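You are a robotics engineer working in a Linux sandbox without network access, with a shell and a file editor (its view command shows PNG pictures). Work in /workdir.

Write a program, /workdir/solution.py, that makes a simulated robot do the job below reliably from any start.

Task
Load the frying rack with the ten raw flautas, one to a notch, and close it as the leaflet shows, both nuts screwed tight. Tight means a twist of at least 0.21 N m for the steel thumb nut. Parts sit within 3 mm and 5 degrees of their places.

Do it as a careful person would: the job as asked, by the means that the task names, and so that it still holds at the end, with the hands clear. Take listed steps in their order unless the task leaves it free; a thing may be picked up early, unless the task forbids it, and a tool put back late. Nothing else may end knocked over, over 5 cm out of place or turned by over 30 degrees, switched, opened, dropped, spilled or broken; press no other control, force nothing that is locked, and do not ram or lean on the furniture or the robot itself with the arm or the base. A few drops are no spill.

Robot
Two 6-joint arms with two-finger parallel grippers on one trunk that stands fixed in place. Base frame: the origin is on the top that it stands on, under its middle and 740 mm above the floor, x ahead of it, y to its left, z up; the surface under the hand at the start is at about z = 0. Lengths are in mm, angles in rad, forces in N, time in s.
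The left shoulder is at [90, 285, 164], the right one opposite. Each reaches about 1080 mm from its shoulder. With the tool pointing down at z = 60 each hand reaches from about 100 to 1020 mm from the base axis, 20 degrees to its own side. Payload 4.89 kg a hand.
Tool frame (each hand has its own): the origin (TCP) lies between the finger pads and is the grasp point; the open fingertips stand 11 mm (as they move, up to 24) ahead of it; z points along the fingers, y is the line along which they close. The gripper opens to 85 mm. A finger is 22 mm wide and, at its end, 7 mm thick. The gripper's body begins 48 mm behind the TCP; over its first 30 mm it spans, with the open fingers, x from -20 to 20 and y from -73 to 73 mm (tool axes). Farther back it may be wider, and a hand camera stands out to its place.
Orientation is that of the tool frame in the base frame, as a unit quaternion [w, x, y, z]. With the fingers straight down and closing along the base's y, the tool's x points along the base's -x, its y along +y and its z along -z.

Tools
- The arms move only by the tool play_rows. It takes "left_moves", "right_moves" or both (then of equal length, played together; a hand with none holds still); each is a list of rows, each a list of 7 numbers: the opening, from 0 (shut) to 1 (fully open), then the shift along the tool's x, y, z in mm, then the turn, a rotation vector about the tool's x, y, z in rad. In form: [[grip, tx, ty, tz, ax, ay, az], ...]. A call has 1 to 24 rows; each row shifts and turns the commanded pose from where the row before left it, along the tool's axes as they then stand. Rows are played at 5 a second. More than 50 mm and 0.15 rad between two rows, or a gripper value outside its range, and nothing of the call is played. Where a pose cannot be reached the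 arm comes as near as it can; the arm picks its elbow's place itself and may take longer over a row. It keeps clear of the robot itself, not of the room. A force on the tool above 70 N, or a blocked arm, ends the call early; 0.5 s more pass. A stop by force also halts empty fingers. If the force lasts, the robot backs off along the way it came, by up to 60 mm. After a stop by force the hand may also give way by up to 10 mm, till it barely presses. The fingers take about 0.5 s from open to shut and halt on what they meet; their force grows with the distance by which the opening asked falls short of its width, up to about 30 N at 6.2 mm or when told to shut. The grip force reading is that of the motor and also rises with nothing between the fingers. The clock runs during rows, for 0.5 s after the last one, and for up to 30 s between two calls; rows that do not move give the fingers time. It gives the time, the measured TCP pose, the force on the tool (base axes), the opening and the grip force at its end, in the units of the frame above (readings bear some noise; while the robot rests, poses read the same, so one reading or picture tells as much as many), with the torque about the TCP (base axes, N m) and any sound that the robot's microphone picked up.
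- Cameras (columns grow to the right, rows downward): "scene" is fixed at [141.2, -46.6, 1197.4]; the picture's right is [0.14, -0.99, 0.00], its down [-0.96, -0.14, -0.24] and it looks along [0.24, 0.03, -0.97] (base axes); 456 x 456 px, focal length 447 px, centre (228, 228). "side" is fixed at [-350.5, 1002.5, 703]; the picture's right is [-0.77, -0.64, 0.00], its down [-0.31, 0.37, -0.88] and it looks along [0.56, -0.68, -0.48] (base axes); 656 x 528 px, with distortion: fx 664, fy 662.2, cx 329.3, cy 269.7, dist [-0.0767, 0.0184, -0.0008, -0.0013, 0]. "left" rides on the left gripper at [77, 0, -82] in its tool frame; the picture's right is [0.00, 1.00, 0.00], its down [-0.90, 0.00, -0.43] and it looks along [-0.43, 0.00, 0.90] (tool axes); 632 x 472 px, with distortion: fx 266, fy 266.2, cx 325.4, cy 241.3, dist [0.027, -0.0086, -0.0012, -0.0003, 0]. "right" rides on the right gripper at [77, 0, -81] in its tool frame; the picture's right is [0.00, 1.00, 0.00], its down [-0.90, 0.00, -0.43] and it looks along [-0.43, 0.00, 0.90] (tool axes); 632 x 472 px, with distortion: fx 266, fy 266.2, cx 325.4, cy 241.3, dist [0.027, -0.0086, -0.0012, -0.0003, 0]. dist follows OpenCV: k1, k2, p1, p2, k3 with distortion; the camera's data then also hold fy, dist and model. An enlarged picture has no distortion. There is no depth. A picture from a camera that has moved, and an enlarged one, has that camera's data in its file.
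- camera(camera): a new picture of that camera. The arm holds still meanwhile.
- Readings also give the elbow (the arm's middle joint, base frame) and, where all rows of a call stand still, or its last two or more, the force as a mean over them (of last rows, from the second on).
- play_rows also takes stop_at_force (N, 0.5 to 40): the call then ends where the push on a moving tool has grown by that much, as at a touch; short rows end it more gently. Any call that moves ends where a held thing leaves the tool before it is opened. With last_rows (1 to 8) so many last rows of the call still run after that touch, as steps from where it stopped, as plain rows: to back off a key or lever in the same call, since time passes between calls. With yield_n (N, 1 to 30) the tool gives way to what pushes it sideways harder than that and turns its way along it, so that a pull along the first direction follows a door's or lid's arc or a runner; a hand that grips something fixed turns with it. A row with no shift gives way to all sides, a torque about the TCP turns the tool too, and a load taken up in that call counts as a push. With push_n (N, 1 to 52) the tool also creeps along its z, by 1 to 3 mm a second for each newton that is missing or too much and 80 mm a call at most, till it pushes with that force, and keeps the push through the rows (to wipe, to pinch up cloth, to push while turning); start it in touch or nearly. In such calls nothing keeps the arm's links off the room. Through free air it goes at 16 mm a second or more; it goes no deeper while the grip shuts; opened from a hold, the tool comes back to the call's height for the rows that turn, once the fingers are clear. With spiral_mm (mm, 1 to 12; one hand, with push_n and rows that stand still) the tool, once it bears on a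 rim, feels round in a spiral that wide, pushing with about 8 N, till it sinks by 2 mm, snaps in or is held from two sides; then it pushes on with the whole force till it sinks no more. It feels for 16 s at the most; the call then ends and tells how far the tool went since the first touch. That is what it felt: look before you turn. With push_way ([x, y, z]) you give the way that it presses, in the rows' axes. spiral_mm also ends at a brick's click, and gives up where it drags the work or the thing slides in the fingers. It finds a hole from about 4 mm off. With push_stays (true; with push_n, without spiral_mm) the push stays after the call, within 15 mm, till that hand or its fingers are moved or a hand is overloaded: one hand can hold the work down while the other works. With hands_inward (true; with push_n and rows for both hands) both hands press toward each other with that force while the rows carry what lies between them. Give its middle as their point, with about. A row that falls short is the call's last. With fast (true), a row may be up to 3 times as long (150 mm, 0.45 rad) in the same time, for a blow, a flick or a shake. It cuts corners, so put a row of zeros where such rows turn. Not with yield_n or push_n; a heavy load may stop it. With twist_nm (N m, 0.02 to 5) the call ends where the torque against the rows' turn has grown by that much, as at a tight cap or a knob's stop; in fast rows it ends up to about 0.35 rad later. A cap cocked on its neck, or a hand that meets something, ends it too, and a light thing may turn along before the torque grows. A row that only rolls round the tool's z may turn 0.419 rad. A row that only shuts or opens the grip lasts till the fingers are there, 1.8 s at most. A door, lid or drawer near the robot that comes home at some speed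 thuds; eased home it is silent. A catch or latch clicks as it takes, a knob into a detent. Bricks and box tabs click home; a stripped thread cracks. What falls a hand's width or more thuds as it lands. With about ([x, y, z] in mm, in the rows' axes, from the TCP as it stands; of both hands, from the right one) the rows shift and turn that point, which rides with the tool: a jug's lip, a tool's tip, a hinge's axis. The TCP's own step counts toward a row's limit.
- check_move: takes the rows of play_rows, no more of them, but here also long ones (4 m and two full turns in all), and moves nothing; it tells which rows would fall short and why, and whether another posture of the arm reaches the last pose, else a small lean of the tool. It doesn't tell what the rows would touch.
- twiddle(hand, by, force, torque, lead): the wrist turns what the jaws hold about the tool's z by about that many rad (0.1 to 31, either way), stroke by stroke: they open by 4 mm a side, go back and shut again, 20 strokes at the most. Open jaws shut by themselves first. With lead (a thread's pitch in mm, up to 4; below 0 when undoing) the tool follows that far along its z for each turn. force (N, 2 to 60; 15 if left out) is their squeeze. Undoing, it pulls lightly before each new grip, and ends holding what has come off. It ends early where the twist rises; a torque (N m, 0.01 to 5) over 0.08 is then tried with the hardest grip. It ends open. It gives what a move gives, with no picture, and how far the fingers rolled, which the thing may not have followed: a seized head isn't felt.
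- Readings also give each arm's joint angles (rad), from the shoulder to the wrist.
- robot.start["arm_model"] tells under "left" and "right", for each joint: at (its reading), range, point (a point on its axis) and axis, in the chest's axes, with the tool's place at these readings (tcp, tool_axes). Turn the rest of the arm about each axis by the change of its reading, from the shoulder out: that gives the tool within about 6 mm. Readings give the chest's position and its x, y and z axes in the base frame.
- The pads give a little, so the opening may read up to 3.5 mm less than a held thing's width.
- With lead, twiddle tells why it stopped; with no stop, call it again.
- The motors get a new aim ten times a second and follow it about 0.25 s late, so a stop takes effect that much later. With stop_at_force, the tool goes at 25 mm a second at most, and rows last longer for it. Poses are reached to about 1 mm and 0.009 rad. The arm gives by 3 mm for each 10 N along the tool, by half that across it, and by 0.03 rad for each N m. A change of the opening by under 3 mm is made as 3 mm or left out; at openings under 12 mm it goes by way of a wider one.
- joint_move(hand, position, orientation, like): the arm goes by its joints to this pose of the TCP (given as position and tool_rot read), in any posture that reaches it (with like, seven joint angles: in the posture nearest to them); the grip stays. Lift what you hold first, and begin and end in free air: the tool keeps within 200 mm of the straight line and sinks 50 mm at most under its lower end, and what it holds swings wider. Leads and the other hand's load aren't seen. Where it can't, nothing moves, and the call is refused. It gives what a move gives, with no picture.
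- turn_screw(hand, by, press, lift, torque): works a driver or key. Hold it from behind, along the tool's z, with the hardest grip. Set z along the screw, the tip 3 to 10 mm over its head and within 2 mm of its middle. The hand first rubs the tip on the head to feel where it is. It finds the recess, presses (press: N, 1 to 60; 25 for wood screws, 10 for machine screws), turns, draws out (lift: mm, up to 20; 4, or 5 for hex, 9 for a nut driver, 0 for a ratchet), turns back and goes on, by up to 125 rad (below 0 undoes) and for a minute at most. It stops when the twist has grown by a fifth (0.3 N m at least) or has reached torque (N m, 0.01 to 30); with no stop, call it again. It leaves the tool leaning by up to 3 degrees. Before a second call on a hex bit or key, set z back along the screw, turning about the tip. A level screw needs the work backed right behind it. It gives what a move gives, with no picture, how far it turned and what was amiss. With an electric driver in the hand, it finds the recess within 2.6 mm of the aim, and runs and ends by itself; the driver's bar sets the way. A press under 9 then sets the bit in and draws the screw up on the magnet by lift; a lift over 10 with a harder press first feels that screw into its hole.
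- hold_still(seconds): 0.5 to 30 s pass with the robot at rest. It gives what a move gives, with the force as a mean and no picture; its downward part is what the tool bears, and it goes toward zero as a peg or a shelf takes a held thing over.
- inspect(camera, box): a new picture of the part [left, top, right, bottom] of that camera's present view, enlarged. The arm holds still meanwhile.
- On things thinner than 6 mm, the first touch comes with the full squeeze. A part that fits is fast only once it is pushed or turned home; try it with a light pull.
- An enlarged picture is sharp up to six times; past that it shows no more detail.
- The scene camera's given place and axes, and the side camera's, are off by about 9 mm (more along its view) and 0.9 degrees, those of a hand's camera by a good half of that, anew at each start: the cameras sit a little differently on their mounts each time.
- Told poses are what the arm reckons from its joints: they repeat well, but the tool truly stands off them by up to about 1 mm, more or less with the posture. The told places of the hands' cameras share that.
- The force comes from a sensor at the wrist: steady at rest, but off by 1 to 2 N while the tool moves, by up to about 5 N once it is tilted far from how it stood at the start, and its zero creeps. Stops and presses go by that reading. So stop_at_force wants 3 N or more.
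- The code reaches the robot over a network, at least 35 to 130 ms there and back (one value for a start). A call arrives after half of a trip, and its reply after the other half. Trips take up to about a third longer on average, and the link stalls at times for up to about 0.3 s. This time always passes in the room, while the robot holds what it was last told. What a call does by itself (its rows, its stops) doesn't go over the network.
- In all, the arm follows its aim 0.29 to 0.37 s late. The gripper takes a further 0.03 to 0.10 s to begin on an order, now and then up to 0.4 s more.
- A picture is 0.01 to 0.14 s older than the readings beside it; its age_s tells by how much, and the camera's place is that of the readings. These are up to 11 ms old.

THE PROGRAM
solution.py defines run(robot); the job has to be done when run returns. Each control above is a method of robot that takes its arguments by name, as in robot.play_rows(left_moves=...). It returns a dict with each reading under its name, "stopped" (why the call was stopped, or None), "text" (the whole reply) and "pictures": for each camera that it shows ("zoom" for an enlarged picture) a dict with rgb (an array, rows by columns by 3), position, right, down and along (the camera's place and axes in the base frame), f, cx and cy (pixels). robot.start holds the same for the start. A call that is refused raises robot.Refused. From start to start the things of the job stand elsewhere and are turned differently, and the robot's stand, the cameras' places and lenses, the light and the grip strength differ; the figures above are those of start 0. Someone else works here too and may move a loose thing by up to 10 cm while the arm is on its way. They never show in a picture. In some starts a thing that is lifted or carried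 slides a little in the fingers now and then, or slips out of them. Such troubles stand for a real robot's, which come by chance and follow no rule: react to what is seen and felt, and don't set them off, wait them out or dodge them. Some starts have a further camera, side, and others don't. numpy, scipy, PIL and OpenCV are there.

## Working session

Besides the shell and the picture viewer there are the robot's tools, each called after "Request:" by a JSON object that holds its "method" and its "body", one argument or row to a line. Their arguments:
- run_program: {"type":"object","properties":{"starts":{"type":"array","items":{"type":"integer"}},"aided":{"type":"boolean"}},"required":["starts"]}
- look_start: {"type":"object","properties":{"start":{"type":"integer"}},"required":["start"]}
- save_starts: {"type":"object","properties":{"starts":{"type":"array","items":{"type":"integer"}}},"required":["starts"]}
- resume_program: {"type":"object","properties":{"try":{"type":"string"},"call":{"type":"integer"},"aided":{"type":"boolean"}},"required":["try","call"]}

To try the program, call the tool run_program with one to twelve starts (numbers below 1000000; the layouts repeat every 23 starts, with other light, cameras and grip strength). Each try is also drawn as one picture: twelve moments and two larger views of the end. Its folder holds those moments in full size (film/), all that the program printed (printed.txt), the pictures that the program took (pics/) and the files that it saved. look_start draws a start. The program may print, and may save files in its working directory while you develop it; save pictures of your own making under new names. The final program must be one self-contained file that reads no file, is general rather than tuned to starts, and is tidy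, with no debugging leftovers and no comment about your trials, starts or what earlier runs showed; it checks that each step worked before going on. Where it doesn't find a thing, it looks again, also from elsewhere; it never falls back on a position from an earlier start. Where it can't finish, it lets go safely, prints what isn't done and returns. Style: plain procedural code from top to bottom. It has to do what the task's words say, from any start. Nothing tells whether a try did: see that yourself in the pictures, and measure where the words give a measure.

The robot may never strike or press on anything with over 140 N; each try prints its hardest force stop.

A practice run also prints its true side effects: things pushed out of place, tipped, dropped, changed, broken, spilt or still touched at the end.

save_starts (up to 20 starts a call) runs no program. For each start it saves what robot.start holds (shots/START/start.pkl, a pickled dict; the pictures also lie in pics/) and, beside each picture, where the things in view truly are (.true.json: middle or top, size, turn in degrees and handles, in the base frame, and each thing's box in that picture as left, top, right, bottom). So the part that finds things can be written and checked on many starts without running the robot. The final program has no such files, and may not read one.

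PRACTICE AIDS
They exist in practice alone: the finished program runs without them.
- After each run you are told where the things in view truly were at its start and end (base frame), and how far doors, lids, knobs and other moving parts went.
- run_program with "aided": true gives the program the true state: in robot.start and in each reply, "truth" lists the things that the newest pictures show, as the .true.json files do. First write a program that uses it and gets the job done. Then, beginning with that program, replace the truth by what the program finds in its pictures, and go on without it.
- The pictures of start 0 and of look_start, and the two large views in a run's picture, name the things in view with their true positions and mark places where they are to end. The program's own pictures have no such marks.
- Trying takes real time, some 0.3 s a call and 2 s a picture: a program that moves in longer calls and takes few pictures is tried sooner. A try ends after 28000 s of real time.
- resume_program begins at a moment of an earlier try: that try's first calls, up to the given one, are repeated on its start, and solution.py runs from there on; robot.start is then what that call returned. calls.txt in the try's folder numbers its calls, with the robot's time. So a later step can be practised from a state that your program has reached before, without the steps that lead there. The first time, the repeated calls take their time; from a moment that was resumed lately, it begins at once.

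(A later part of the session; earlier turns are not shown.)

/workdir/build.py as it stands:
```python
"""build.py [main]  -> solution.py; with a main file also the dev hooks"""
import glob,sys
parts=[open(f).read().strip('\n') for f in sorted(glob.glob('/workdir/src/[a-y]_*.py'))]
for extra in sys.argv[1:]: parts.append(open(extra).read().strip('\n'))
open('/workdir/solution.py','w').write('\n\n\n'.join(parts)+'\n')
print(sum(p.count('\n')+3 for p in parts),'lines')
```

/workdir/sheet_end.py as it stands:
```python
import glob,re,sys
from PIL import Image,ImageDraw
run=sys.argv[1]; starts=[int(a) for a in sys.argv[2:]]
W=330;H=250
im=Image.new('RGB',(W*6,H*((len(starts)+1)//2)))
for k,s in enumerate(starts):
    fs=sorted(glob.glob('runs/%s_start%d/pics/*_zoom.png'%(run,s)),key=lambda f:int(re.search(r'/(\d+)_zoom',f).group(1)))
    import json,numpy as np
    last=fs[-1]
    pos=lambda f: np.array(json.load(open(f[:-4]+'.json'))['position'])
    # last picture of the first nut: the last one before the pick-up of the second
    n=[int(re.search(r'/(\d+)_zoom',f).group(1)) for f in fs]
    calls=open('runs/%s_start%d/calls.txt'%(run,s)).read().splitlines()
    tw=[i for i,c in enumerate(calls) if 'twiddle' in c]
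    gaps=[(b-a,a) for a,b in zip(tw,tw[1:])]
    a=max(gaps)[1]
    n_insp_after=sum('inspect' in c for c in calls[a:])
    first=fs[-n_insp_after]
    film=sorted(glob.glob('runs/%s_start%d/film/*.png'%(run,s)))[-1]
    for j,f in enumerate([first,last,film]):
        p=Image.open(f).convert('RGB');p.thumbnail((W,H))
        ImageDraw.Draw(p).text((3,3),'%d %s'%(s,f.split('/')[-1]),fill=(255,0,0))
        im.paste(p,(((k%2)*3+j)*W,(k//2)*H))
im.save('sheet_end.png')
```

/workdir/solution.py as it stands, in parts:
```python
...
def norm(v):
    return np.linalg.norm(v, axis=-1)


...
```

View /workdir/v/m232.png

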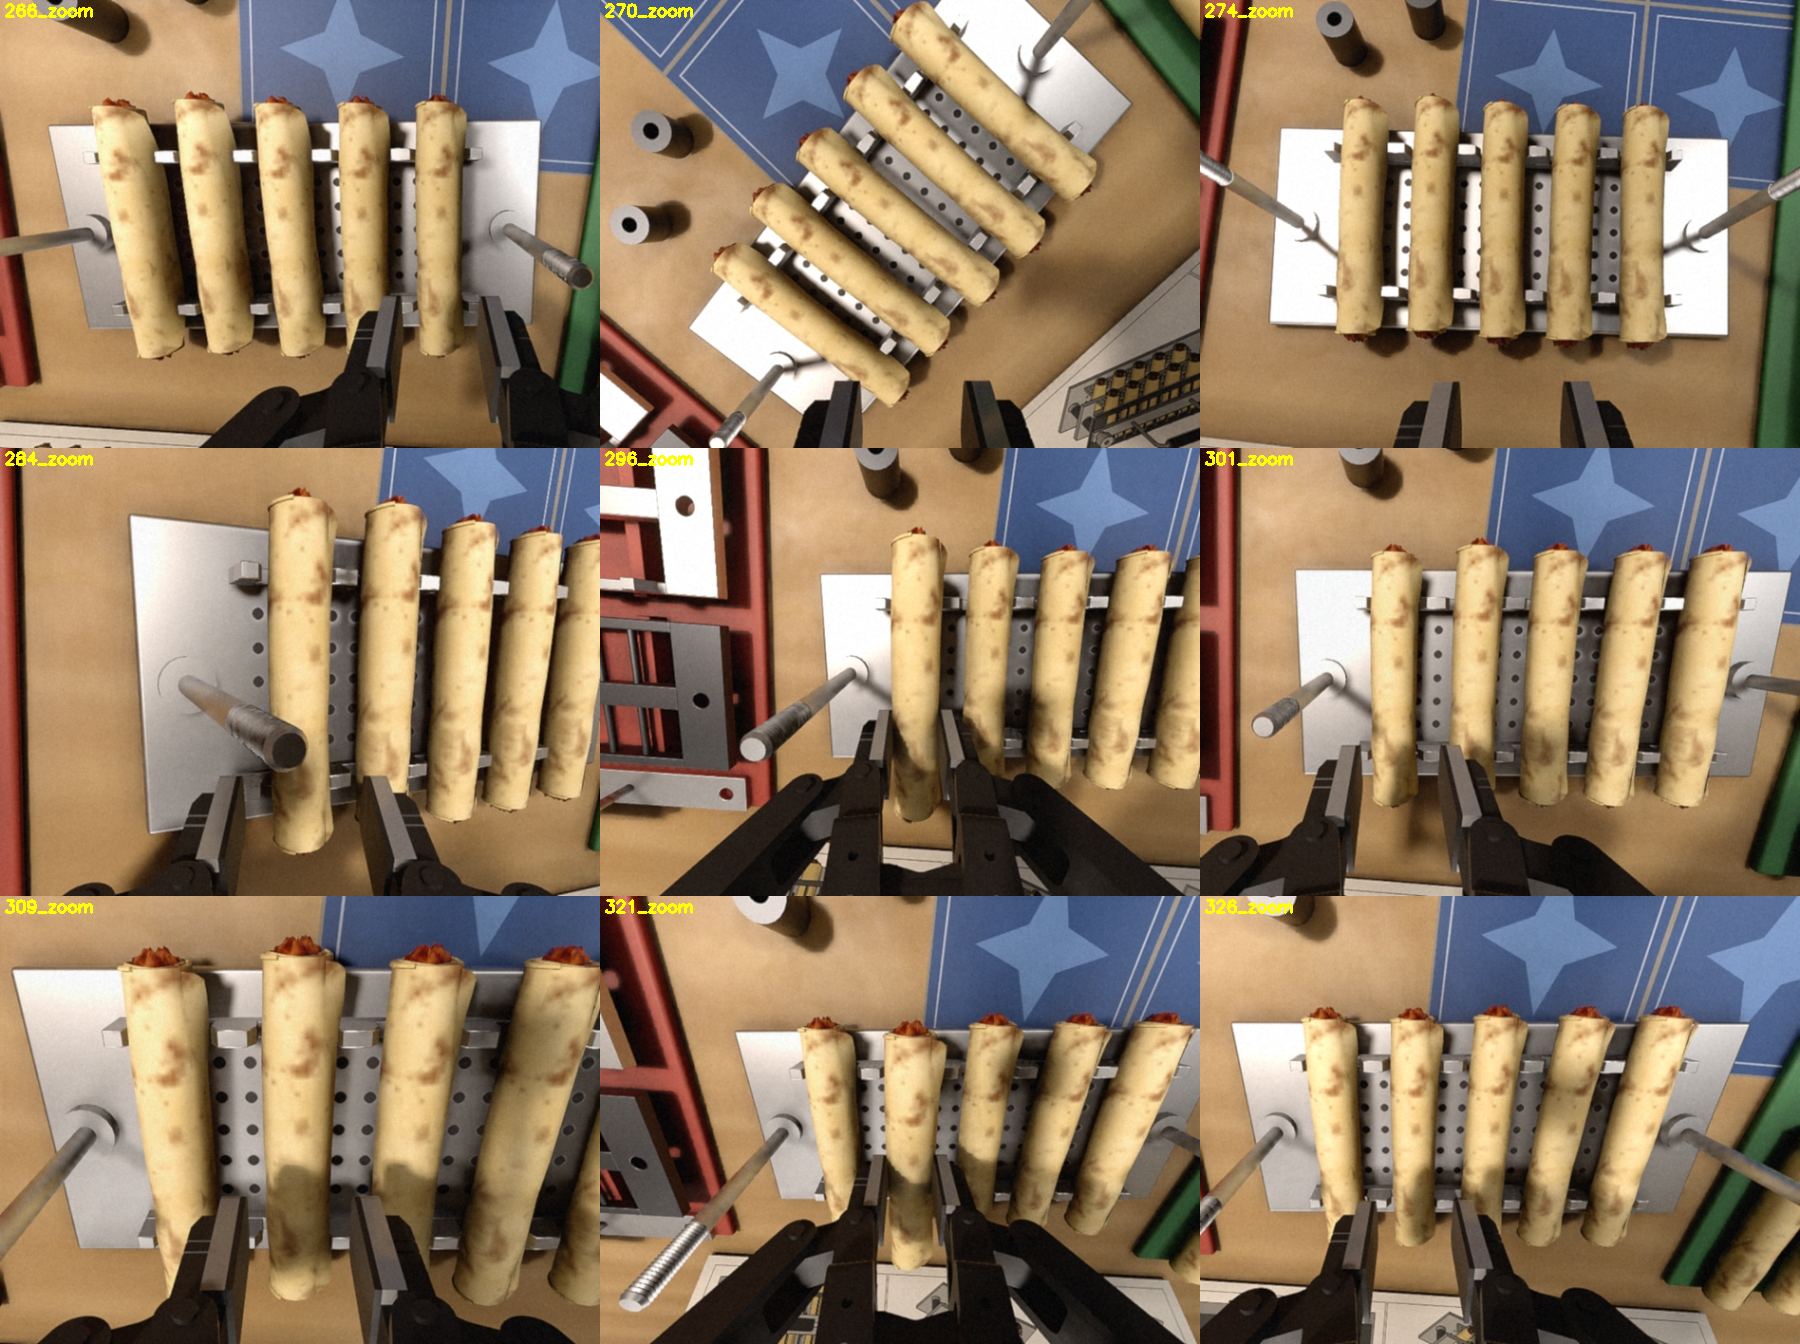

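```bash
cd /workdir && python3 build.py && cp solution.py clean_v3.py && diff clean_v2.py clean_v3.py; python3 -c "import ast;ast.parse(open('solution.py').read())"; grep -n -E "DEV|open\(|pickle|truth" solution.py; awk 'length>120' solution.py | wc -l
```

```text
1868 lines
1680c1680,1681
<     """Whether a part is seen where it counts as seated. Notches and posts leave it play in one direction at most."""
---
>     """Whether a part is seen where it counts as seated. Notches and posts leave it play in one direction at most.
>     Nothing holds a flauta along itself, so there it has a closer limit; the limits ease with each placing."""
1683c1684,1685
<     return (seen["likeness"] > least_likeness(part["kind"]) - 0.2 and along < 1.8 + 0.6 * part["placings"]
---
>     most_along = (1.0 if part["kind"] == "flauta" else 1.8) + 0.6 * part["placings"]
>     return (seen["likeness"] > least_likeness(part["kind"]) - 0.2 and along < most_along
0
```

Request:
{"method": "run_program", "body": {
  "starts": [279,280,281,282,283,284,285,286,287,288,289,290]
}}

```text
start 279: the program ran to its end; ended at 1352 s after 680 calls; force stops 0; side effects: none; picture: runs/068_start279/film.png
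truly, at the start (base frame, mm): rack base middle [367.0, 80.0, 59.0], turned -96.0 degrees; raw flauta middle [284.0, 464.0, 20.0], turned -90.0 degrees; raw flauta middle [284.0, 417.0, 20.0], turned -90.0 degrees; raw flauta middle [284.0, 370.0, 20.0], turned -90.0 degrees; raw flauta middle [285.0, 323.0, 20.0], turned -90.0 degrees; raw flauta middle [285.0, 276.0, 20.0], turned -90.0 degrees; dark spacer middle [261.0, 20.0, 15.0], turned -60.0 degrees; dark spacer middle [211.0, -34.0, 15.0], turned -60.0 degrees; raw flauta middle [434.0, 465.0, 20.0], turned -90.0 degrees; raw flauta middle [434.0, 418.0, 20.0], turned -90.0 degrees; raw flauta middle [434.0, 371.0, 20.0], turned -90.0 degrees; raw flauta middle [435.0, 324.0, 20.0], turned -90.0 degrees; raw flauta middle [435.0, 277.0, 20.0], turned -90.0 degrees; dark spacer middle [184.0, -321.0, 15.0], turned -5.0 degrees; dark spacer middle [189.0, -246.0, 15.0], turned 132.0 degrees; notched tier middle [319.0, -244.0, 31.0], turned -89.0 degrees
truly, at the end (base frame, mm): rack base middle [366.0, 80.0, 59.0], turned -96.0 degrees; raw flauta middle [362.0, 40.0, 26.0], turned -96.0 degrees; raw flauta middle [358.0, -1.0, 26.0], turned -96.0 degrees; raw flauta middle [371.0, 120.0, 26.0], turned -96.0 degrees; raw flauta middle [367.0, 80.0, 26.0], turned -96.0 degrees; raw flauta middle [375.0, 160.0, 26.0], turned -96.0 degrees; dark spacer middle [380.0, 202.0, 29.0], turned -7.0 degrees; dark spacer middle [353.0, -41.0, 29.0], turned -79.0 degrees; raw flauta middle [366.0, 81.0, 64.0], turned -96.0 degrees; raw flauta middle [371.0, 121.0, 64.0], turned -96.0 degrees; raw flauta middle [375.0, 162.0, 64.0], turned -96.0 degrees; raw flauta middle [362.0, 41.0, 64.0], turned -96.0 degrees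; raw flauta middle [358.0, 1.0, 64.0], turned -96.0 degrees; notched tier middle [367.0, 81.0, 55.0], turned -96.0 degrees; cover grid middle [366.0, 81.0, 86.0], turned -96.0 degrees; rack handle middle [367.0, 81.0, 132.0], turned -96.0 degrees
Trying again: the flauta isn't where it was
The rack is loaded and closed, and both nuts are tight.

start 280: the program ran to its end; ended at 1560 s after 855 calls; force stops 0; side effects: none; picture: runs/068_start280/film.png
truly, at the start (base frame, mm): rack base middle [317.0, 107.0, 59.0], turned 34.0 degrees; raw flauta middle [283.0, 493.0, 20.0], turned -91.0 degrees; raw flauta middle [283.0, 446.0, 20.0], turned -91.0 degrees; raw flauta middle [282.0, 399.0, 20.0], turned -91.0 degrees; raw flauta middle [282.0, 352.0, 20.0], turned -91.0 degrees; raw flauta middle [282.0, 305.0, 20.0], turned -91.0 degrees; dark spacer middle [182.0, -69.0, 15.0], turned -122.0 degrees; dark spacer middle [360.0, -65.0, 15.0], turned 134.0 degrees; raw flauta middle [433.0, 491.0, 20.0], turned -91.0 degrees; raw flauta middle [433.0, 444.0, 20.0], turned -91.0 degrees; raw flauta middle [432.0, 397.0, 20.0], turned -91.0 degrees; raw flauta middle [432.0, 350.0, 20.0], turned -91.0 degrees; raw flauta middle [432.0, 303.0, 20.0], turned -91.0 degrees; dark spacer middle [184.0, -339.0, 10.0], turned 96.0 degrees; dark spacer middle [228.0, -273.0, 23.0], turned -163.0 degrees; notched tier middle [315.0, -245.0, 31.0], turned -90.0 degrees
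truly, at the end (base frame, mm): rack base middle [317.0, 106.0, 59.0], turned 34.0 degrees; raw flauta middle [284.0, 84.0, 26.0], turned -145.0 degrees; raw flauta middle [249.0, 61.0, 26.0], turned -146.0 degrees; raw flauta middle [351.0, 129.0, 26.0], turned -146.0 degrees; raw flauta middle [316.0, 107.0, 26.0], turned -146.0 degrees; raw flauta middle [384.0, 152.0, 26.0], turned -146.0 degrees; dark spacer middle [215.0, 38.0, 29.0], turned -108.0 degrees; dark spacer middle [417.0, 175.0, 29.0], turned 164.0 degrees; raw flauta middle [250.0, 61.0, 64.0], turned -145.0 degrees; raw flauta middle [284.0, 84.0, 64.0], turned -146.0 degrees; raw flauta middle [351.0, 129.0, 64.0], turned -145.0 degrees; raw flauta middle [315.0, 106.0, 64.0], turned -146.0 degrees; raw flauta middle [383.0, 152.0, 64.0], turned -146.0 degrees; dark spacer middle [417.0, 175.0, 67.0], turned -123.0 degrees; dark spacer middle [216.0, 38.0, 67.0], turned -110.0 degrees; notched tier middle [316.0, 106.0, 54.0], turned -145.0 degrees
Trying again: the spacer isn't where it was
Trying again: the spacer isn't where it was
Trying again: the spacer isn't where it was
The rack is loaded and closed, and both nuts are tight.

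start 281: the program ran to its end; ended at 1428 s after 733 calls; force stops 0; side effects: none; picture: runs/068_start281/film.png
truly, at the start (base frame, mm): rack base middle [383.0, 65.0, 59.0], turned -87.0 degrees; raw flauta middle [285.0, 482.0, 20.0], turned -89.0 degrees; raw flauta middle [286.0, 435.0, 20.0], turned -89.0 degrees; raw flauta middle [287.0, 388.0, 20.0], turned -89.0 degrees; raw flauta middle [288.0, 341.0, 20.0], turned -89.0 degrees; raw flauta middle [289.0, 294.0, 20.0], turned -89.0 degrees; dark spacer middle [197.0, 20.0, 15.0], turned -170.0 degrees; dark spacer middle [224.0, -38.0, 15.0], turned 131.0 degrees; raw flauta middle [435.0, 485.0, 20.0], turned -89.0 degrees; raw flauta middle [436.0, 438.0, 20.0], turned -89.0 degrees; raw flauta middle [437.0, 391.0, 20.0], turned -89.0 degrees; raw flauta middle [438.0, 344.0, 20.0], turned -89.0 degrees; raw flauta middle [439.0, 297.0, 20.0], turned -89.0 degrees; dark spacer middle [180.0, -209.0, 15.0], turned -46.0 degrees; dark spacer middle [239.0, -223.0, 23.0], turned -55.0 degrees; notched tier middle [315.0, -245.0, 31.0], turned -90.0 degrees
truly, at the end (base frame, mm): rack base middle [382.0, 65.0, 59.0], turned -87.0 degrees; raw flauta middle [387.0, -17.0, 26.0], turned -87.0 degrees; raw flauta middle [383.0, 64.0, 26.0], turned -87.0 degrees; raw flauta middle [380.0, 105.0, 64.0], turned -87.0 degrees; raw flauta middle [376.0, 146.0, 64.0], turned -87.0 degrees; raw flauta middle [384.0, 23.0, 26.0], turned -87.0 degrees; dark spacer middle [388.0, -57.0, 67.0], turned 162.0 degrees; dark spacer middle [376.0, 187.0, 67.0], turned 133.0 degrees; raw flauta middle [380.0, 105.0, 26.0], turned -87.0 degrees; raw flauta middle [382.0, 66.0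, 64.0], turned -87.0 degrees; raw flauta middle [384.0, 24.0, 64.0], turned -87.0 degrees; raw flauta middle [386.0, -15.0, 64.0], turned -87.0 degrees; raw flauta middle [378.0, 146.0, 26.0], turned -87.0 degrees; dark spacer middle [376.0, 186.0, 29.0], turned -20.0 degrees; dark spacer middle [388.0, -58.0, 29.0], turned -34.0 degrees; notched tier middle [383.0, 65.0, 55.0], turned -87.0 degrees
Trying again: the flauta left the fingers
Trying again: the flauta left the fingers
Trying again: the flauta left the fingers
The rack is loaded and closed, and both nuts are tight.

start 282: the program ran to its end; ended at 1448 s after 746 calls; force stops 0; side effects: none; picture: runs/068_start282/film.png
truly, at the start (base frame, mm): rack base middle [314.0, 107.0, 59.0], turned -29.0 degrees; raw flauta middle [288.0, 473.0, 20.0], turned -91.0 degrees; raw flauta middle [287.0, 426.0, 20.0], turned -91.0 degrees; raw flauta middle [286.0, 379.0, 20.0], turned -91.0 degrees; raw flauta middle [285.0, 332.0, 20.0], turned -91.0 degrees; raw flauta middle [285.0, 285.0, 20.0], turned -91.0 degrees; dark spacer middle [386.0, -77.0, 15.0], turned -60.0 degrees; dark spacer middle [190.0, -61.0, 15.0], turned -69.0 degrees; raw flauta middle [438.0, 470.0, 20.0], turned -91.0 degrees; raw flauta middle [437.0, 423.0, 20.0], turned -91.0 degrees; raw flauta middle [436.0, 376.0, 20.0], turned -91.0 degrees; raw flauta middle [435.0, 329.0, 20.0], turned -91.0 degrees; raw flauta middle [435.0, 282.0, 20.0], turned -91.0 degrees; dark spacer middle [190.0, -219.0, 15.0], turned -61.0 degrees; dark spacer middle [94.0, -311.0, 15.0], turned -136.0 degrees; notched tier middle [315.0, -245.0, 31.0], turned -90.0 degrees
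truly, at the end (base frame, mm): rack base middle [314.0, 106.0, 59.0], turned -29.0 degrees; raw flauta middle [242.0, 146.0, 26.0], turned -29.0 degrees; raw flauta middle [385.0, 68.0, 64.0], turned -29.0 degrees; raw flauta middle [384.0, 68.0, 26.0], turned -28.0 degrees; raw flauta middle [278.0, 126.0, 26.0], turned -29.0 degrees; raw flauta middle [313.0, 106.0, 26.0], turned -29.0 degrees; dark spacer middle [421.0, 48.0, 29.0], turned -89.0 degrees; raw flauta middle [349.0, 87.0, 26.0], turned -29.0 degrees; raw flauta middle [315.0, 106.0, 64.0], turned -29.0 degrees; raw flauta middle [350.0, 87.0, 64.0], turned -29.0 degrees; raw flauta middle [278.0, 126.0, 64.0], turned -29.0 degrees; raw flauta middle [243.0, 145.0, 64.0], turned -28.0 degrees; notched tier middle [314.0, 107.0, 54.0], turned 151.0 degrees; cover grid middle [314.0, 106.0, 86.0], turned -29.0 degrees; rack handle middle [314.0, 106.0, 132.0], turned 151.0 degrees; steel thumb nut middle [420.0, 48.0, 105.0], turned 28.0 degrees
Trying again: the flauta isn't where it was
The rack is loaded and closed, and both nuts are tight.

start 283: the program ran to its end; ended at 1437 s after 696 calls; force stops 0; side effects: none; picture: runs/068_start283/film.png
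truly, at the start (base frame, mm): rack base middle [339.0, 52.0, 59.0], turned 176.0 degrees; raw flauta middle [276.0, 478.0, 20.0], turned -86.0 degrees; raw flauta middle [279.0, 431.0, 20.0], turned -86.0 degrees; raw flauta middle [282.0, 384.0, 20.0], turned -86.0 degrees; raw flauta middle [285.0, 337.0, 20.0], turned -86.0 degrees; raw flauta middle [288.0, 290.0, 20.0], turned -86.0 degrees; dark spacer middle [177.0, -74.0, 15.0], turned -111.0 degrees; dark spacer middle [184.0, -123.0, 10.0], turned -78.0 degrees; raw flauta middle [425.0, 488.0, 20.0], turned -86.0 degrees; raw flauta middle [428.0, 441.0, 20.0], turned -86.0 degrees; raw flauta middle [431.0, 394.0, 20.0], turned -86.0 degrees; raw flauta middle [434.0, 347.0, 20.0], turned -86.0 degrees; raw flauta middle [438.0, 300.0, 20.0], turned -86.0 degrees; dark spacer middle [195.0, -279.0, 15.0], turned 154.0 degrees; dark spacer middle [137.0, -211.0, 15.0], turned -21.0 degrees; notched tier middle [315.0, -245.0, 31.0], turned -90.0 degrees
truly, at the end (base frame, mm): rack base middle [339.0, 52.0, 59.0], turned 176.0 degrees; raw flauta middle [419.0, 46.0, 26.0], turned 176.0 degrees; raw flauta middle [380.0, 49.0, 26.0], turned 176.0 degrees; raw flauta middle [338.0, 53.0, 26.0], turned 176.0 degrees; raw flauta middle [299.0, 54.0, 26.0], turned 176.0 degrees; raw flauta middle [259.0, 58.0, 26.0], turned 176.0 degrees; dark spacer middle [217.0, 60.0, 29.0], turned -103.0 degrees; dark spacer middle [461.0, 43.0, 67.0], turned -41.0 degrees; raw flauta middle [298.0, 56.0, 64.0], turned 176.0 degrees; raw flauta middle [258.0, 59.0, 64.0], turned 176.0 degrees; raw flauta middle [418.0, 47.0, 64.0], turned 176.0 degrees; raw flauta middle [339.0, 53.0, 64.0], turned 176.0 degrees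; raw flauta middle [379.0, 50.0, 64.0], turned 176.0 degrees; dark spacer middle [460.0, 43.0, 29.0], turned -178.0 degrees; dark spacer middle [217.0, 61.0, 67.0], turned -26.0 degrees; notched tier middle [338.0, 52.0, 54.0], turned 176.0 degrees
Trying again: the flauta isn't where it was
The rack is loaded and closed, and both nuts are tight.

start 284: the program ran to its end; ended at 1836 s after 961 calls; force stops 0; side effects: none; picture: runs/068_start284/film.png
truly, at the start (base frame, mm): rack base middle [323.0, 44.0, 59.0], turned -31.0 degrees; raw flauta middle [294.0, 437.0, 20.0], turned -94.0 degrees; raw flauta middle [290.0, 390.0, 20.0], turned -94.0 degrees; raw flauta middle [287.0, 343.0, 20.0], turned -94.0 degrees; raw flauta middle [283.0, 296.0, 20.0], turned -94.0 degrees; raw flauta middle [280.0, 249.0, 20.0], turned -94.0 degrees; dark spacer middle [294.0, -132.0, 15.0], turned -105.0 degrees; dark spacer middle [244.0, -113.0, 10.0], turned -7.0 degrees; raw flauta middle [443.0, 426.0, 20.0], turned -94.0 degrees; raw flauta middle [440.0, 379.0, 20.0], turned -94.0 degrees; raw flauta middle [437.0, 332.0, 20.0], turned -94.0 degrees; raw flauta middle [433.0, 285.0, 20.0], turned -94.0 degrees; raw flauta middle [430.0, 238.0, 20.0], turned -94.0 degrees; dark spacer middle [157.0, -271.0, 15.0], turned 20.0 degrees; dark spacer middle [166.0, -369.0, 15.0], turned 178.0 degrees; notched tier middle [315.0, -295.0, 31.0], turned -90.0 degrees
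truly, at the end (base frame, mm): rack base middle [323.0, 43.0, 59.0], turned -31.0 degrees; raw flauta middle [358.0, 23.0, 26.0], turned 149.0 degrees; raw flauta middle [401.0, 14.0, 26.0], turned 149.0 degrees; raw flauta middle [323.0, 43.0, 26.0], turned 150.0 degrees; raw flauta middle [288.0, 63.0, 26.0], turned 150.0 degrees; raw flauta middle [252.0, 85.0, 26.0], turned 149.0 degrees; dark spacer middle [218.0, 105.0, 29.0], turned -142.0 degrees; dark spacer middle [428.0, -20.0, 67.0], turned -128.0 degrees; raw flauta middle [324.0, 43.0, 64.0], turned 150.0 degrees; raw flauta middle [359.0, 22.0, 64.0], turned 150.0 degrees; raw flauta middle [393.0, 2.0, 64.0], turned 149.0 degrees; raw flauta middle [289.0, 65.0, 64.0], turned 150.0 degrees; raw flauta middle [253.0, 85.0, 64.0], turned 149.0 degrees; dark spacer middle [428.0, -20.0, 29.0], turned 6.0 degrees; dark spacer middle [218.0, 105.0, 67.0], turned -128.0 degrees; notched tier middle [323.0, 42.0, 54.0], turned -31.0 degrees
Trying again: the spacer left the fingers
Trying again: the nut left the fingers
Trying again: the nut left the fingers
Trying again: the nut left the fingers
Trying again: the nut left the fingers
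The rack is loaded and closed, and both nuts are tight.

start 285: the program ran to its end; ended at 1576 s after 821 calls; force stops 0; side effects: none; picture: runs/068_start285/film.png
truly, at the start (base frame, mm): rack base middle [405.0, -118.0, 59.0], turned 81.0 degrees; raw flauta middle [287.0, 274.0, 20.0], turned -90.0 degrees; raw flauta middle [287.0, 227.0, 20.0], turned -90.0 degrees; raw flauta middle [287.0, 180.0, 20.0], turned -90.0 degrees; raw flauta middle [287.0, 133.0, 20.0], turned -90.0 degrees; raw flauta middle [287.0, 86.0, 20.0], turned -90.0 degrees; dark spacer middle [231.0, -280.0, 15.0], turned -177.0 degrees; dark spacer middle [188.0, -223.0, 15.0], turned 10.0 degrees; raw flauta middle [437.0, 274.0, 20.0], turned -90.0 degrees; raw flauta middle [437.0, 227.0, 20.0], turned -90.0 degrees; raw flauta middle [437.0, 180.0, 20.0], turned -90.0 degrees; raw flauta middle [437.0, 133.0, 20.0], turned -90.0 degrees; raw flauta middle [437.0, 86.0, 20.0], turned -90.0 degrees; dark spacer middle [227.0, -509.0, 23.0], turned -94.0 degrees; dark spacer middle [143.0, -536.0, 15.0], turned 158.0 degrees; notched tier middle [315.0, -445.0, 31.0], turned -90.0 degrees
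truly, at the end (base frame, mm): rack base middle [404.0, -118.0, 59.0], turned 81.0 degrees; raw flauta middle [392.0, -199.0, 26.0], turned -100.0 degrees; raw flauta middle [391.0, -199.0, 64.0], turned -98.0 degrees; raw flauta middle [397.0, -159.0, 64.0], turned -99.0 degrees; raw flauta middle [404.0, -119.0, 64.0], turned -99.0 degrees; raw flauta middle [418.0, -39.0, 26.0], turned -99.0 degrees; dark spacer middle [385.0, -239.0, 67.0], turned 129.0 degrees; dark spacer middle [423.0, 2.0, 29.0], turned 24.0 degrees; raw flauta middle [397.0, -158.0, 26.0], turned -99.0 degrees; raw flauta middle [404.0, -119.0, 26.0], turned -99.0 degrees; raw flauta middle [416.0, -38.0, 64.0], turned -99.0 degrees; raw flauta middle [411.0, -80.0, 64.0], turned -99.0 degrees; raw flauta middle [412.0, -79.0, 26.0], turned -99.0 degrees; dark spacer middle [385.0, -239.0, 29.0], turned -62.0 degrees; notched tier middle [404.0, -118.0, 55.0], turned 81.0 degrees; cover grid middle [403.0, -119.0, 86.0], turned -99.0 degrees
Trying again: the spacer left the fingers
Trying again: the grid left the fingers
The rack is loaded and closed, and both nuts are tight.

start 286: the program ran to its end; ended at 1361 s after 668 calls; force stops 0; side effects: none; picture: runs/068_start286/film.png
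truly, at the start (base frame, mm): rack base middle [348.0, 94.0, 59.0], turned -43.0 degrees; raw flauta middle [281.0, 470.0, 20.0], turned -90.0 degrees; raw flauta middle [281.0, 423.0, 20.0], turned -90.0 degrees; raw flauta middle [281.0, 376.0, 20.0], turned -90.0 degrees; raw flauta middle [281.0, 329.0, 20.0], turned -90.0 degrees; raw flauta middle [281.0, 282.0, 20.0], turned -90.0 degrees; dark spacer middle [188.0, -118.0, 15.0], turned 157.0 degrees; dark spacer middle [194.0, -173.0, 15.0], turned -69.0 degrees; raw flauta middle [431.0, 471.0, 20.0], turned -90.0 degrees; raw flauta middle [431.0, 424.0, 20.0], turned -90.0 degrees; raw flauta middle [431.0, 377.0, 20.0], turned -90.0 degrees; raw flauta middle [431.0, 330.0, 20.0], turned -90.0 degrees; raw flauta middle [431.0, 283.0, 20.0], turned -90.0 degrees; dark spacer middle [148.0, -226.0, 15.0], turned 101.0 degrees; dark spacer middle [129.0, -310.0, 15.0], turned -129.0 degrees; notched tier middle [320.0, -239.0, 31.0], turned -91.0 degrees
truly, at the end (base frame, mm): rack base middle [348.0, 94.0, 59.0], turned -43.0 degrees; raw flauta middle [406.0, 37.0, 26.0], turned -43.0 degrees; raw flauta middle [290.0, 150.0, 26.0], turned -43.0 degrees; raw flauta middle [319.0, 122.0, 26.0], turned -43.0 degrees; raw flauta middle [348.0, 94.0, 26.0], turned -43.0 degrees; raw flauta middle [378.0, 66.0, 26.0], turned -43.0 degrees; dark spacer middle [259.0, 177.0, 29.0], turned -45.0 degrees; raw flauta middle [318.0, 121.0, 64.0], turned -43.0 degrees; raw flauta middle [348.0, 93.0, 64.0], turned -43.0 degrees; raw flauta middle [289.0, 149.0, 64.0], turned -43.0 degrees; raw flauta middle [407.0, 38.0, 64.0], turned -43.0 degrees; raw flauta middle [377.0, 66.0, 64.0], turned -43.0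 degrees; dark spacer middle [259.0, 178.0, 67.0], turned 130.0 degrees; dark spacer middle [436.0, 10.0, 67.0], turned -142.0 degrees; notched tier middle [348.0, 94.0, 54.0], turned -43.0 degrees; cover grid middle [349.0, 93.0, 86.0], turned -44.0 degrees
The rack is loaded and closed, and both nuts are tight.

start 287: the program ran to its end; ended at 1376 s after 800 calls; force stops 0; side effects: none; picture: runs/068_start287/film.png
truly, at the start (base frame, mm): rack base middle [318.0, -19.0, 59.0], turned 62.0 degrees; raw flauta middle [287.0, 374.0, 20.0], turned -90.0 degrees; raw flauta middle [287.0, 327.0, 20.0], turned -90.0 degrees; raw flauta middle [287.0, 280.0, 20.0], turned -90.0 degrees; raw flauta middle [287.0, 233.0, 20.0], turned -90.0 degrees; raw flauta middle [287.0, 186.0, 20.0], turned -90.0 degrees; dark spacer middle [183.0, -228.0, 15.0], turned 102.0 degrees; dark spacer middle [245.0, -204.0, 23.0], turned -118.0 degrees; raw flauta middle [437.0, 374.0, 20.0], turned -90.0 degrees; raw flauta middle [437.0, 327.0, 20.0], turned -90.0 degrees; raw flauta middle [437.0, 280.0, 20.0], turned -90.0 degrees; raw flauta middle [437.0, 233.0, 20.0], turned -90.0 degrees; raw flauta middle [437.0, 186.0, 20.0], turned -90.0 degrees; dark spacer middle [249.0, -313.0, 23.0], turned -173.0 degrees; dark spacer middle [174.0, -308.0, 15.0], turned 126.0 degrees; notched tier middle [319.0, -342.0, 31.0], turned -90.0 degrees
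truly, at the end (base frame, mm): rack base middle [318.0, -19.0, 59.0], turned 62.0 degrees; raw flauta middle [279.0, -91.0, 26.0], turned -118.0 degrees; raw flauta middle [354.0, 53.0, 26.0], turned -118.0 degrees; raw flauta middle [337.0, 17.0, 26.0], turned -118.0 degrees; raw flauta middle [280.0, -91.0, 64.0], turned -117.0 degrees; raw flauta middle [318.0, -20.0, 26.0], turned -118.0 degrees; dark spacer middle [374.0, 89.0, 67.0], turned 135.0 degrees; dark spacer middle [260.0, -126.0, 29.0], turned -98.0 degrees; raw flauta middle [298.0, -54.0, 64.0], turned -117.0 degrees; raw flauta middle [317.0, -18.0, 64.0], turned -118.0 degrees; raw flauta middle [356.0, 53.0, 64.0], turned -118.0 degrees; raw flauta middle [337.0, 17.0, 64.0], turned -118.0 degrees; raw flauta middle [298.0, -54.0, 26.0], turned -118.0 degrees; dark spacer middle [260.0, -127.0, 67.0], turned -126.0 degrees; dark spacer middle [375.0, 89.0, 29.0], turned 126.0 degrees; notched tier middle [317.0, -19.0, 54.0], turned 62.0 degrees
Trying again: the spacer isn't where it was
The rack is loaded and closed, and both nuts are tight.

start 288: the program ran to its end; ended at 1458 s after 714 calls; force stops 0; side effects: none; picture: runs/068_start288/film.png
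truly, at the start (base frame, mm): rack base middle [331.0, 131.0, 59.0], turned 161.0 degrees; raw flauta middle [291.0, 476.0, 20.0], turned -90.0 degrees; raw flauta middle [291.0, 429.0, 20.0], turned -90.0 degrees; raw flauta middle [292.0, 382.0, 20.0], turned -90.0 degrees; raw flauta middle [292.0, 335.0, 20.0], turned -90.0 degrees; raw flauta middle [292.0, 288.0, 20.0], turned -90.0 degrees; dark spacer middle [232.0, -45.0, 15.0], turned -121.0 degrees; dark spacer middle [319.0, -67.0, 15.0], turned 13.0 degrees; raw flauta middle [441.0, 477.0, 20.0], turned -90.0 degrees; raw flauta middle [441.0, 430.0, 20.0], turned -90.0 degrees; raw flauta middle [442.0, 383.0, 20.0], turned -90.0 degrees; raw flauta middle [442.0, 336.0, 20.0], turned -90.0 degrees; raw flauta middle [442.0, 289.0, 20.0], turned -90.0 degrees; dark spacer middle [165.0, -338.0, 15.0], turned -156.0 degrees; dark spacer middle [209.0, -235.0, 23.0], turned -43.0 degrees; notched tier middle [306.0, -255.0, 31.0], turned -89.0 degrees
truly, at the end (base frame, mm): rack base middle [330.0, 130.0, 59.0], turned 161.0 degrees; raw flauta middle [407.0, 103.0, 26.0], turned 161.0 degrees; raw flauta middle [253.0, 156.0, 26.0], turned 161.0 degrees; raw flauta middle [291.0, 144.0, 26.0], turned 161.0 degrees; raw flauta middle [331.0, 130.0, 26.0], turned 161.0 degrees; raw flauta middle [369.0, 119.0, 26.0], turned 161.0 degrees; dark spacer middle [446.0, 91.0, 29.0], turned -111.0 degrees; dark spacer middle [215.0, 170.0, 67.0], turned 33.0 degrees; raw flauta middle [292.0, 143.0, 64.0], turned 161.0 degrees; raw flauta middle [253.0, 156.0, 64.0], turned 161.0 degrees; raw flauta middle [407.0, 104.0, 64.0], turned 161.0 degrees; raw flauta middle [368.0, 117.0, 64.0], turned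 161.0 degrees; raw flauta middle [330.0, 130.0, 64.0], turned 161.0 degrees; dark spacer middle [445.0, 90.0, 67.0], turned -147.0 degrees; dark spacer middle [215.0, 169.0, 29.0], turned -13.0 degrees; notched tier middle [330.0, 130.0, 55.0], turned 161.0 degrees
Trying again: the arm can't get where it was sent
The rack is loaded and closed, and both nuts are tight.

start 289: the program ran to its end; ended at 1581 s after 746 calls; force stops 0; side effects: none; picture: runs/068_start289/film.png
truly, at the start (base frame, mm): rack base middle [322.0, -37.0, 59.0], turned -173.0 degrees; raw flauta middle [288.0, 325.0, 20.0], turned -92.0 degrees; raw flauta middle [286.0, 278.0, 20.0], turned -92.0 degrees; raw flauta middle [285.0, 231.0, 20.0], turned -92.0 degrees; raw flauta middle [283.0, 184.0, 20.0], turned -92.0 degrees; raw flauta middle [282.0, 137.0, 20.0], turned -92.0 degrees; dark spacer middle [195.0, -323.0, 15.0], turned -151.0 degrees; dark spacer middle [220.0, -175.0, 15.0], turned 152.0 degrees; raw flauta middle [438.0, 320.0, 20.0], turned -92.0 degrees; raw flauta middle [436.0, 273.0, 20.0], turned -92.0 degrees; raw flauta middle [435.0, 226.0, 20.0], turned -92.0 degrees; raw flauta middle [433.0, 179.0, 20.0], turned -92.0 degrees; raw flauta middle [432.0, 132.0, 20.0], turned -92.0 degrees; dark spacer middle [238.0, -361.0, 23.0], turned -90.0 degrees; dark spacer middle [184.0, -408.0, 15.0], turned -24.0 degrees; notched tier middle [315.0, -395.0, 31.0], turned -90.0 degrees
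truly, at the end (base frame, mm): rack base middle [322.0, -37.0, 59.0], turned -173.0 degrees; raw flauta middle [241.0, -46.0, 26.0], turned -173.0 degrees; raw flauta middle [321.0, -38.0, 26.0], turned -173.0 degrees; raw flauta middle [281.0, -41.0, 26.0], turned -173.0 degrees; raw flauta middle [402.0, -28.0, 64.0], turned -173.0 degrees; raw flauta middle [363.0, -32.0, 64.0], turned -173.0 degrees; dark spacer middle [200.0, -52.0, 67.0], turned -144.0 degrees; dark spacer middle [200.0, -52.0, 29.0], turned 165.0 degrees; raw flauta middle [362.0, -31.0, 26.0], turned -173.0 degrees; raw flauta middle [241.0, -47.0, 64.0], turned -173.0 degrees; raw flauta middle [401.0, -28.0, 26.0], turned -174.0 degrees; raw flauta middle [323.0, -38.0, 64.0], turned -173.0 degrees; raw flauta middle [281.0, -42.0, 64.0], turned -173.0 degrees; dark spacer middle [442.0, -24.0, 29.0], turned -54.0 degrees; dark spacer middle [443.0, -24.0, 67.0], turned 13.0 degrees; notched tier middle [322.0, -37.0, 55.0], turned 7.0 degrees
The rack is loaded and closed, and both nuts are tight.

start 290: the program ran to its end; ended at 1629 s after 808 calls; force stops 0; side effects: none; picture: runs/068_start290/film.png
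truly, at the start (base frame, mm): rack base middle [372.0, 153.0, 59.0], turned 4.0 degrees; raw flauta middle [272.0, 468.0, 20.0], turned -88.0 degrees; raw flauta middle [273.0, 421.0, 20.0], turned -88.0 degrees; raw flauta middle [275.0, 374.0, 20.0], turned -88.0 degrees; raw flauta middle [277.0, 327.0, 20.0], turned -88.0 degrees; raw flauta middle [278.0, 280.0, 20.0], turned -88.0 degrees; dark spacer middle [225.0, -62.0, 10.0], turned 5.0 degrees; dark spacer middle [280.0, 20.0, 15.0], turned 106.0 degrees; raw flauta middle [422.0, 473.0, 20.0], turned -88.0 degrees; raw flauta middle [423.0, 426.0, 20.0], turned -88.0 degrees; raw flauta middle [425.0, 379.0, 20.0], turned -88.0 degrees; raw flauta middle [427.0, 332.0, 20.0], turned -88.0 degrees; raw flauta middle [428.0, 285.0, 20.0], turned -88.0 degrees; dark spacer middle [143.0, -231.0, 15.0], turned -164.0 degrees; dark spacer middle [167.0, -310.0, 15.0], turned 39.0 degrees; notched tier middle [315.0, -245.0, 31.0], turned -90.0 degrees
truly, at the end (base frame, mm): rack base middle [372.0, 152.0, 59.0], turned 5.0 degrees; raw flauta middle [331.0, 148.0, 26.0], turned -175.0 degrees; raw flauta middle [291.0, 146.0, 26.0], turned -175.0 degrees; raw flauta middle [372.0, 151.0, 26.0], turned -176.0 degrees; raw flauta middle [412.0, 156.0, 26.0], turned -175.0 degrees; raw flauta middle [452.0, 158.0, 26.0], turned -175.0 degrees; dark spacer middle [493.0, 162.0, 67.0], turned -78.0 degrees; raw flauta middle [373.0, 152.0, 64.0], turned -175.0 degrees; raw flauta middle [414.0, 155.0, 64.0], turned -175.0 degrees; raw flauta middle [454.0, 158.0, 64.0], turned -175.0 degrees; raw flauta middle [332.0, 148.0, 64.0], turned -175.0 degrees; raw flauta middle [291.0, 146.0, 64.0], turned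 -175.0 degrees; dark spacer middle [250.0, 142.0, 67.0], turned -144.0 degrees; dark spacer middle [494.0, 162.0, 29.0], turned 24.0 degrees; notched tier middle [372.0, 151.0, 54.0], turned -175.0 degrees; cover grid middle [373.0, 151.0, 86.0], turned 5.0 degrees
Trying again: a flauta isn't on its seat
The rack is loaded and closed, and both nuts are tight.
```

```bash
cd /workdir && cmp solution.py clean_v3.py && echo "solution = v3"; cat > meas2.py <<'EOF'
import numpy as np
D={
279:((366,80,-96),[(362,40,26),(358,-1,26),(371,120,26),(367,80,26),(375,160,26),(366,81,64),(371,121,64),(375,162,64),(362,41,64),(358,1,64)],[(380,202),(353,-41)]),
280:((317,106,34),[(284,84,26),(249,61,26),(351,129,26),(316,107,26),(384,152,26),(250,61,64),(284,84,64),(351,129,64),(315,106,64),(383,152,64)],[(215,38),(417,175),(417,175),(216,38)]),
281:((382,65,-87),[(387,-17,26),(383,64,26),(380,105,64),(376,146,64),(384,23,26),(380,105,26),(382,66,64),(384,24,64),(386,-15,64),(378,146,26)],[(388,-57),(376,187),(376,186),(388,-58)]),
282:((314,106,-29),[(242,146,26),(385,68,64),(384,68,26),(278,126,26),(313,106,26),(349,87,26),(315,106,64),(350,87,64),(278,126,64),(243,145,64)],[(421,48),(420,48)]),
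283:((339,52,176),[(419,46,26),(380,49,26),(338,53,26),(299,54,26),(259,58,26),(298,56,64),(258,59,64),(418,47,64),(339,53,64),(379,50,64)],[(217,60),(461,43),(460,43),(217,61)]),
284:((323,43,-31),[(358,23,26),(401,14,26),(323,43,26),(288,63,26),(252,85,26),(324,43,64),(359,22,64),(393,2,64),(289,65,64),(253,85,64)],[(218,105),(428,-20),(428,-20),(218,105)]),
285:((404,-118,81),[(392,-199,26),(391,-199,64),(397,-159,64),(404,-119,64),(418,-39,26),(397,-158,26),(404,-119,26),(416,-38,64),(411,-80,64),(412,-79,26)],[(385,-239),(423,2),(385,-239)]),
286:((348,94,-43),[(406,37,26),(290,150,26),(319,122,26),(348,94,26),(378,66,26),(318,121,64),(348,93,64),(289,149,64),(407,38,64),(377,66,64)],[(259,177),(259,178),(436,10)]),
287:((318,-19,62),[(279,-91,26),(354,53,26),(337,17,26),(280,-91,64),(318,-20,26),(298,-54,64),(317,-18,64),(356,53,64),(337,17,64),(298,-54,26)],[(374,89),(260,-126),(260,-127),(375,89)]),
288:((330,130,161),[(407,103,26),(253,156,26),(291,144,26),(331,130,26),(369,119,26),(292,143,64),(253,156,64),(407,104,64),(368,117,64),(330,130,64)],[(446,91),(215,170),(445,90),(215,169)]),
289:((322,-37,-173),[(241,-46,26),(321,-38,26),(281,-41,26),(402,-28,64),(363,-32,64),(362,-31,26),(241,-47,64),(401,-28,26),(323,-38,64),(281,-42,64)],[(200,-52),(200,-52),(442,-24),(443,-24)]),
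290:((372,152,5),[(331,148,26),(291,146,26),(372,151,26),(412,156,26),(452,158,26),(373,152,64),(414,155,64),(454,158,64),(332,148,64),(291,146,64)],[(493,162),(250,142),(494,162)])}
for s,((x,y,a),F,P) in D.items():
    a=np.radians(a); c=np.array([x,y],float); u=np.array([np.cos(a),np.sin(a)])
    P=np.array(P)-c; v=(P*np.sign(P@u)[:,None]).mean(0); u=v/np.linalg.norm(v); w=np.array([-u[1],u[0]])
    F=np.array(F,float); al=(F[:,:2]-c)@u; ac=(F[:,:2]-c)@w; k=np.round(al/40.5); e=np.hypot(al-40.5*k,ac)
    i=e.argmax(); print(s,'notches filled',len({(n,z) for n,z in zip(k,F[:,2])}),'worst %.1f mm (sideways %.1f, lengthwise %.1f)'%(e[i],(al-40.5*k)[i],ac[i]))
EOF
python3 meas2.py; python3 sheet_end.py 068 279 280 281 282 283 284 285 286 287 288 289 290
```

```text
solution = v3
279 notches filled 10 worst 1.8 mm (sideways -1.6, lengthwise 0.8)
280 notches filled 10 worst 2.0 mm (sideways -1.7, lengthwise 1.1)
281 notches filled 10 worst 2.0 mm (sideways -0.2, lengthwise -2.0)
282 notches filled 10 worst 1.5 mm (sideways -1.4, lengthwise 0.7)
283 notches filled 10 worst 2.0 mm (sideways 1.8, lengthwise -0.7)
284 notches filled 10 worst 15.0 mm (sideways 0.9, lengthwise 15.0)
285 notches filled 10 worst 2.1 mm (sideways -1.9, lengthwise -1.0)
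286 notches filled 10 worst 1.7 mm (sideways 0.3, lengthwise -1.7)
287 notches filled 10 worst 2.1 mm (sideways -0.5, lengthwise 2.0)
288 notches filled 10 worst 2.2 mm (sideways 0.0, lengthwise -2.2)
289 notches filled 10 worst 1.5 mm (sideways 1.5, lengthwise 0.1)
290 notches filled 10 worst 1.7 mm (sideways 1.6, lengthwise -0.5)
```

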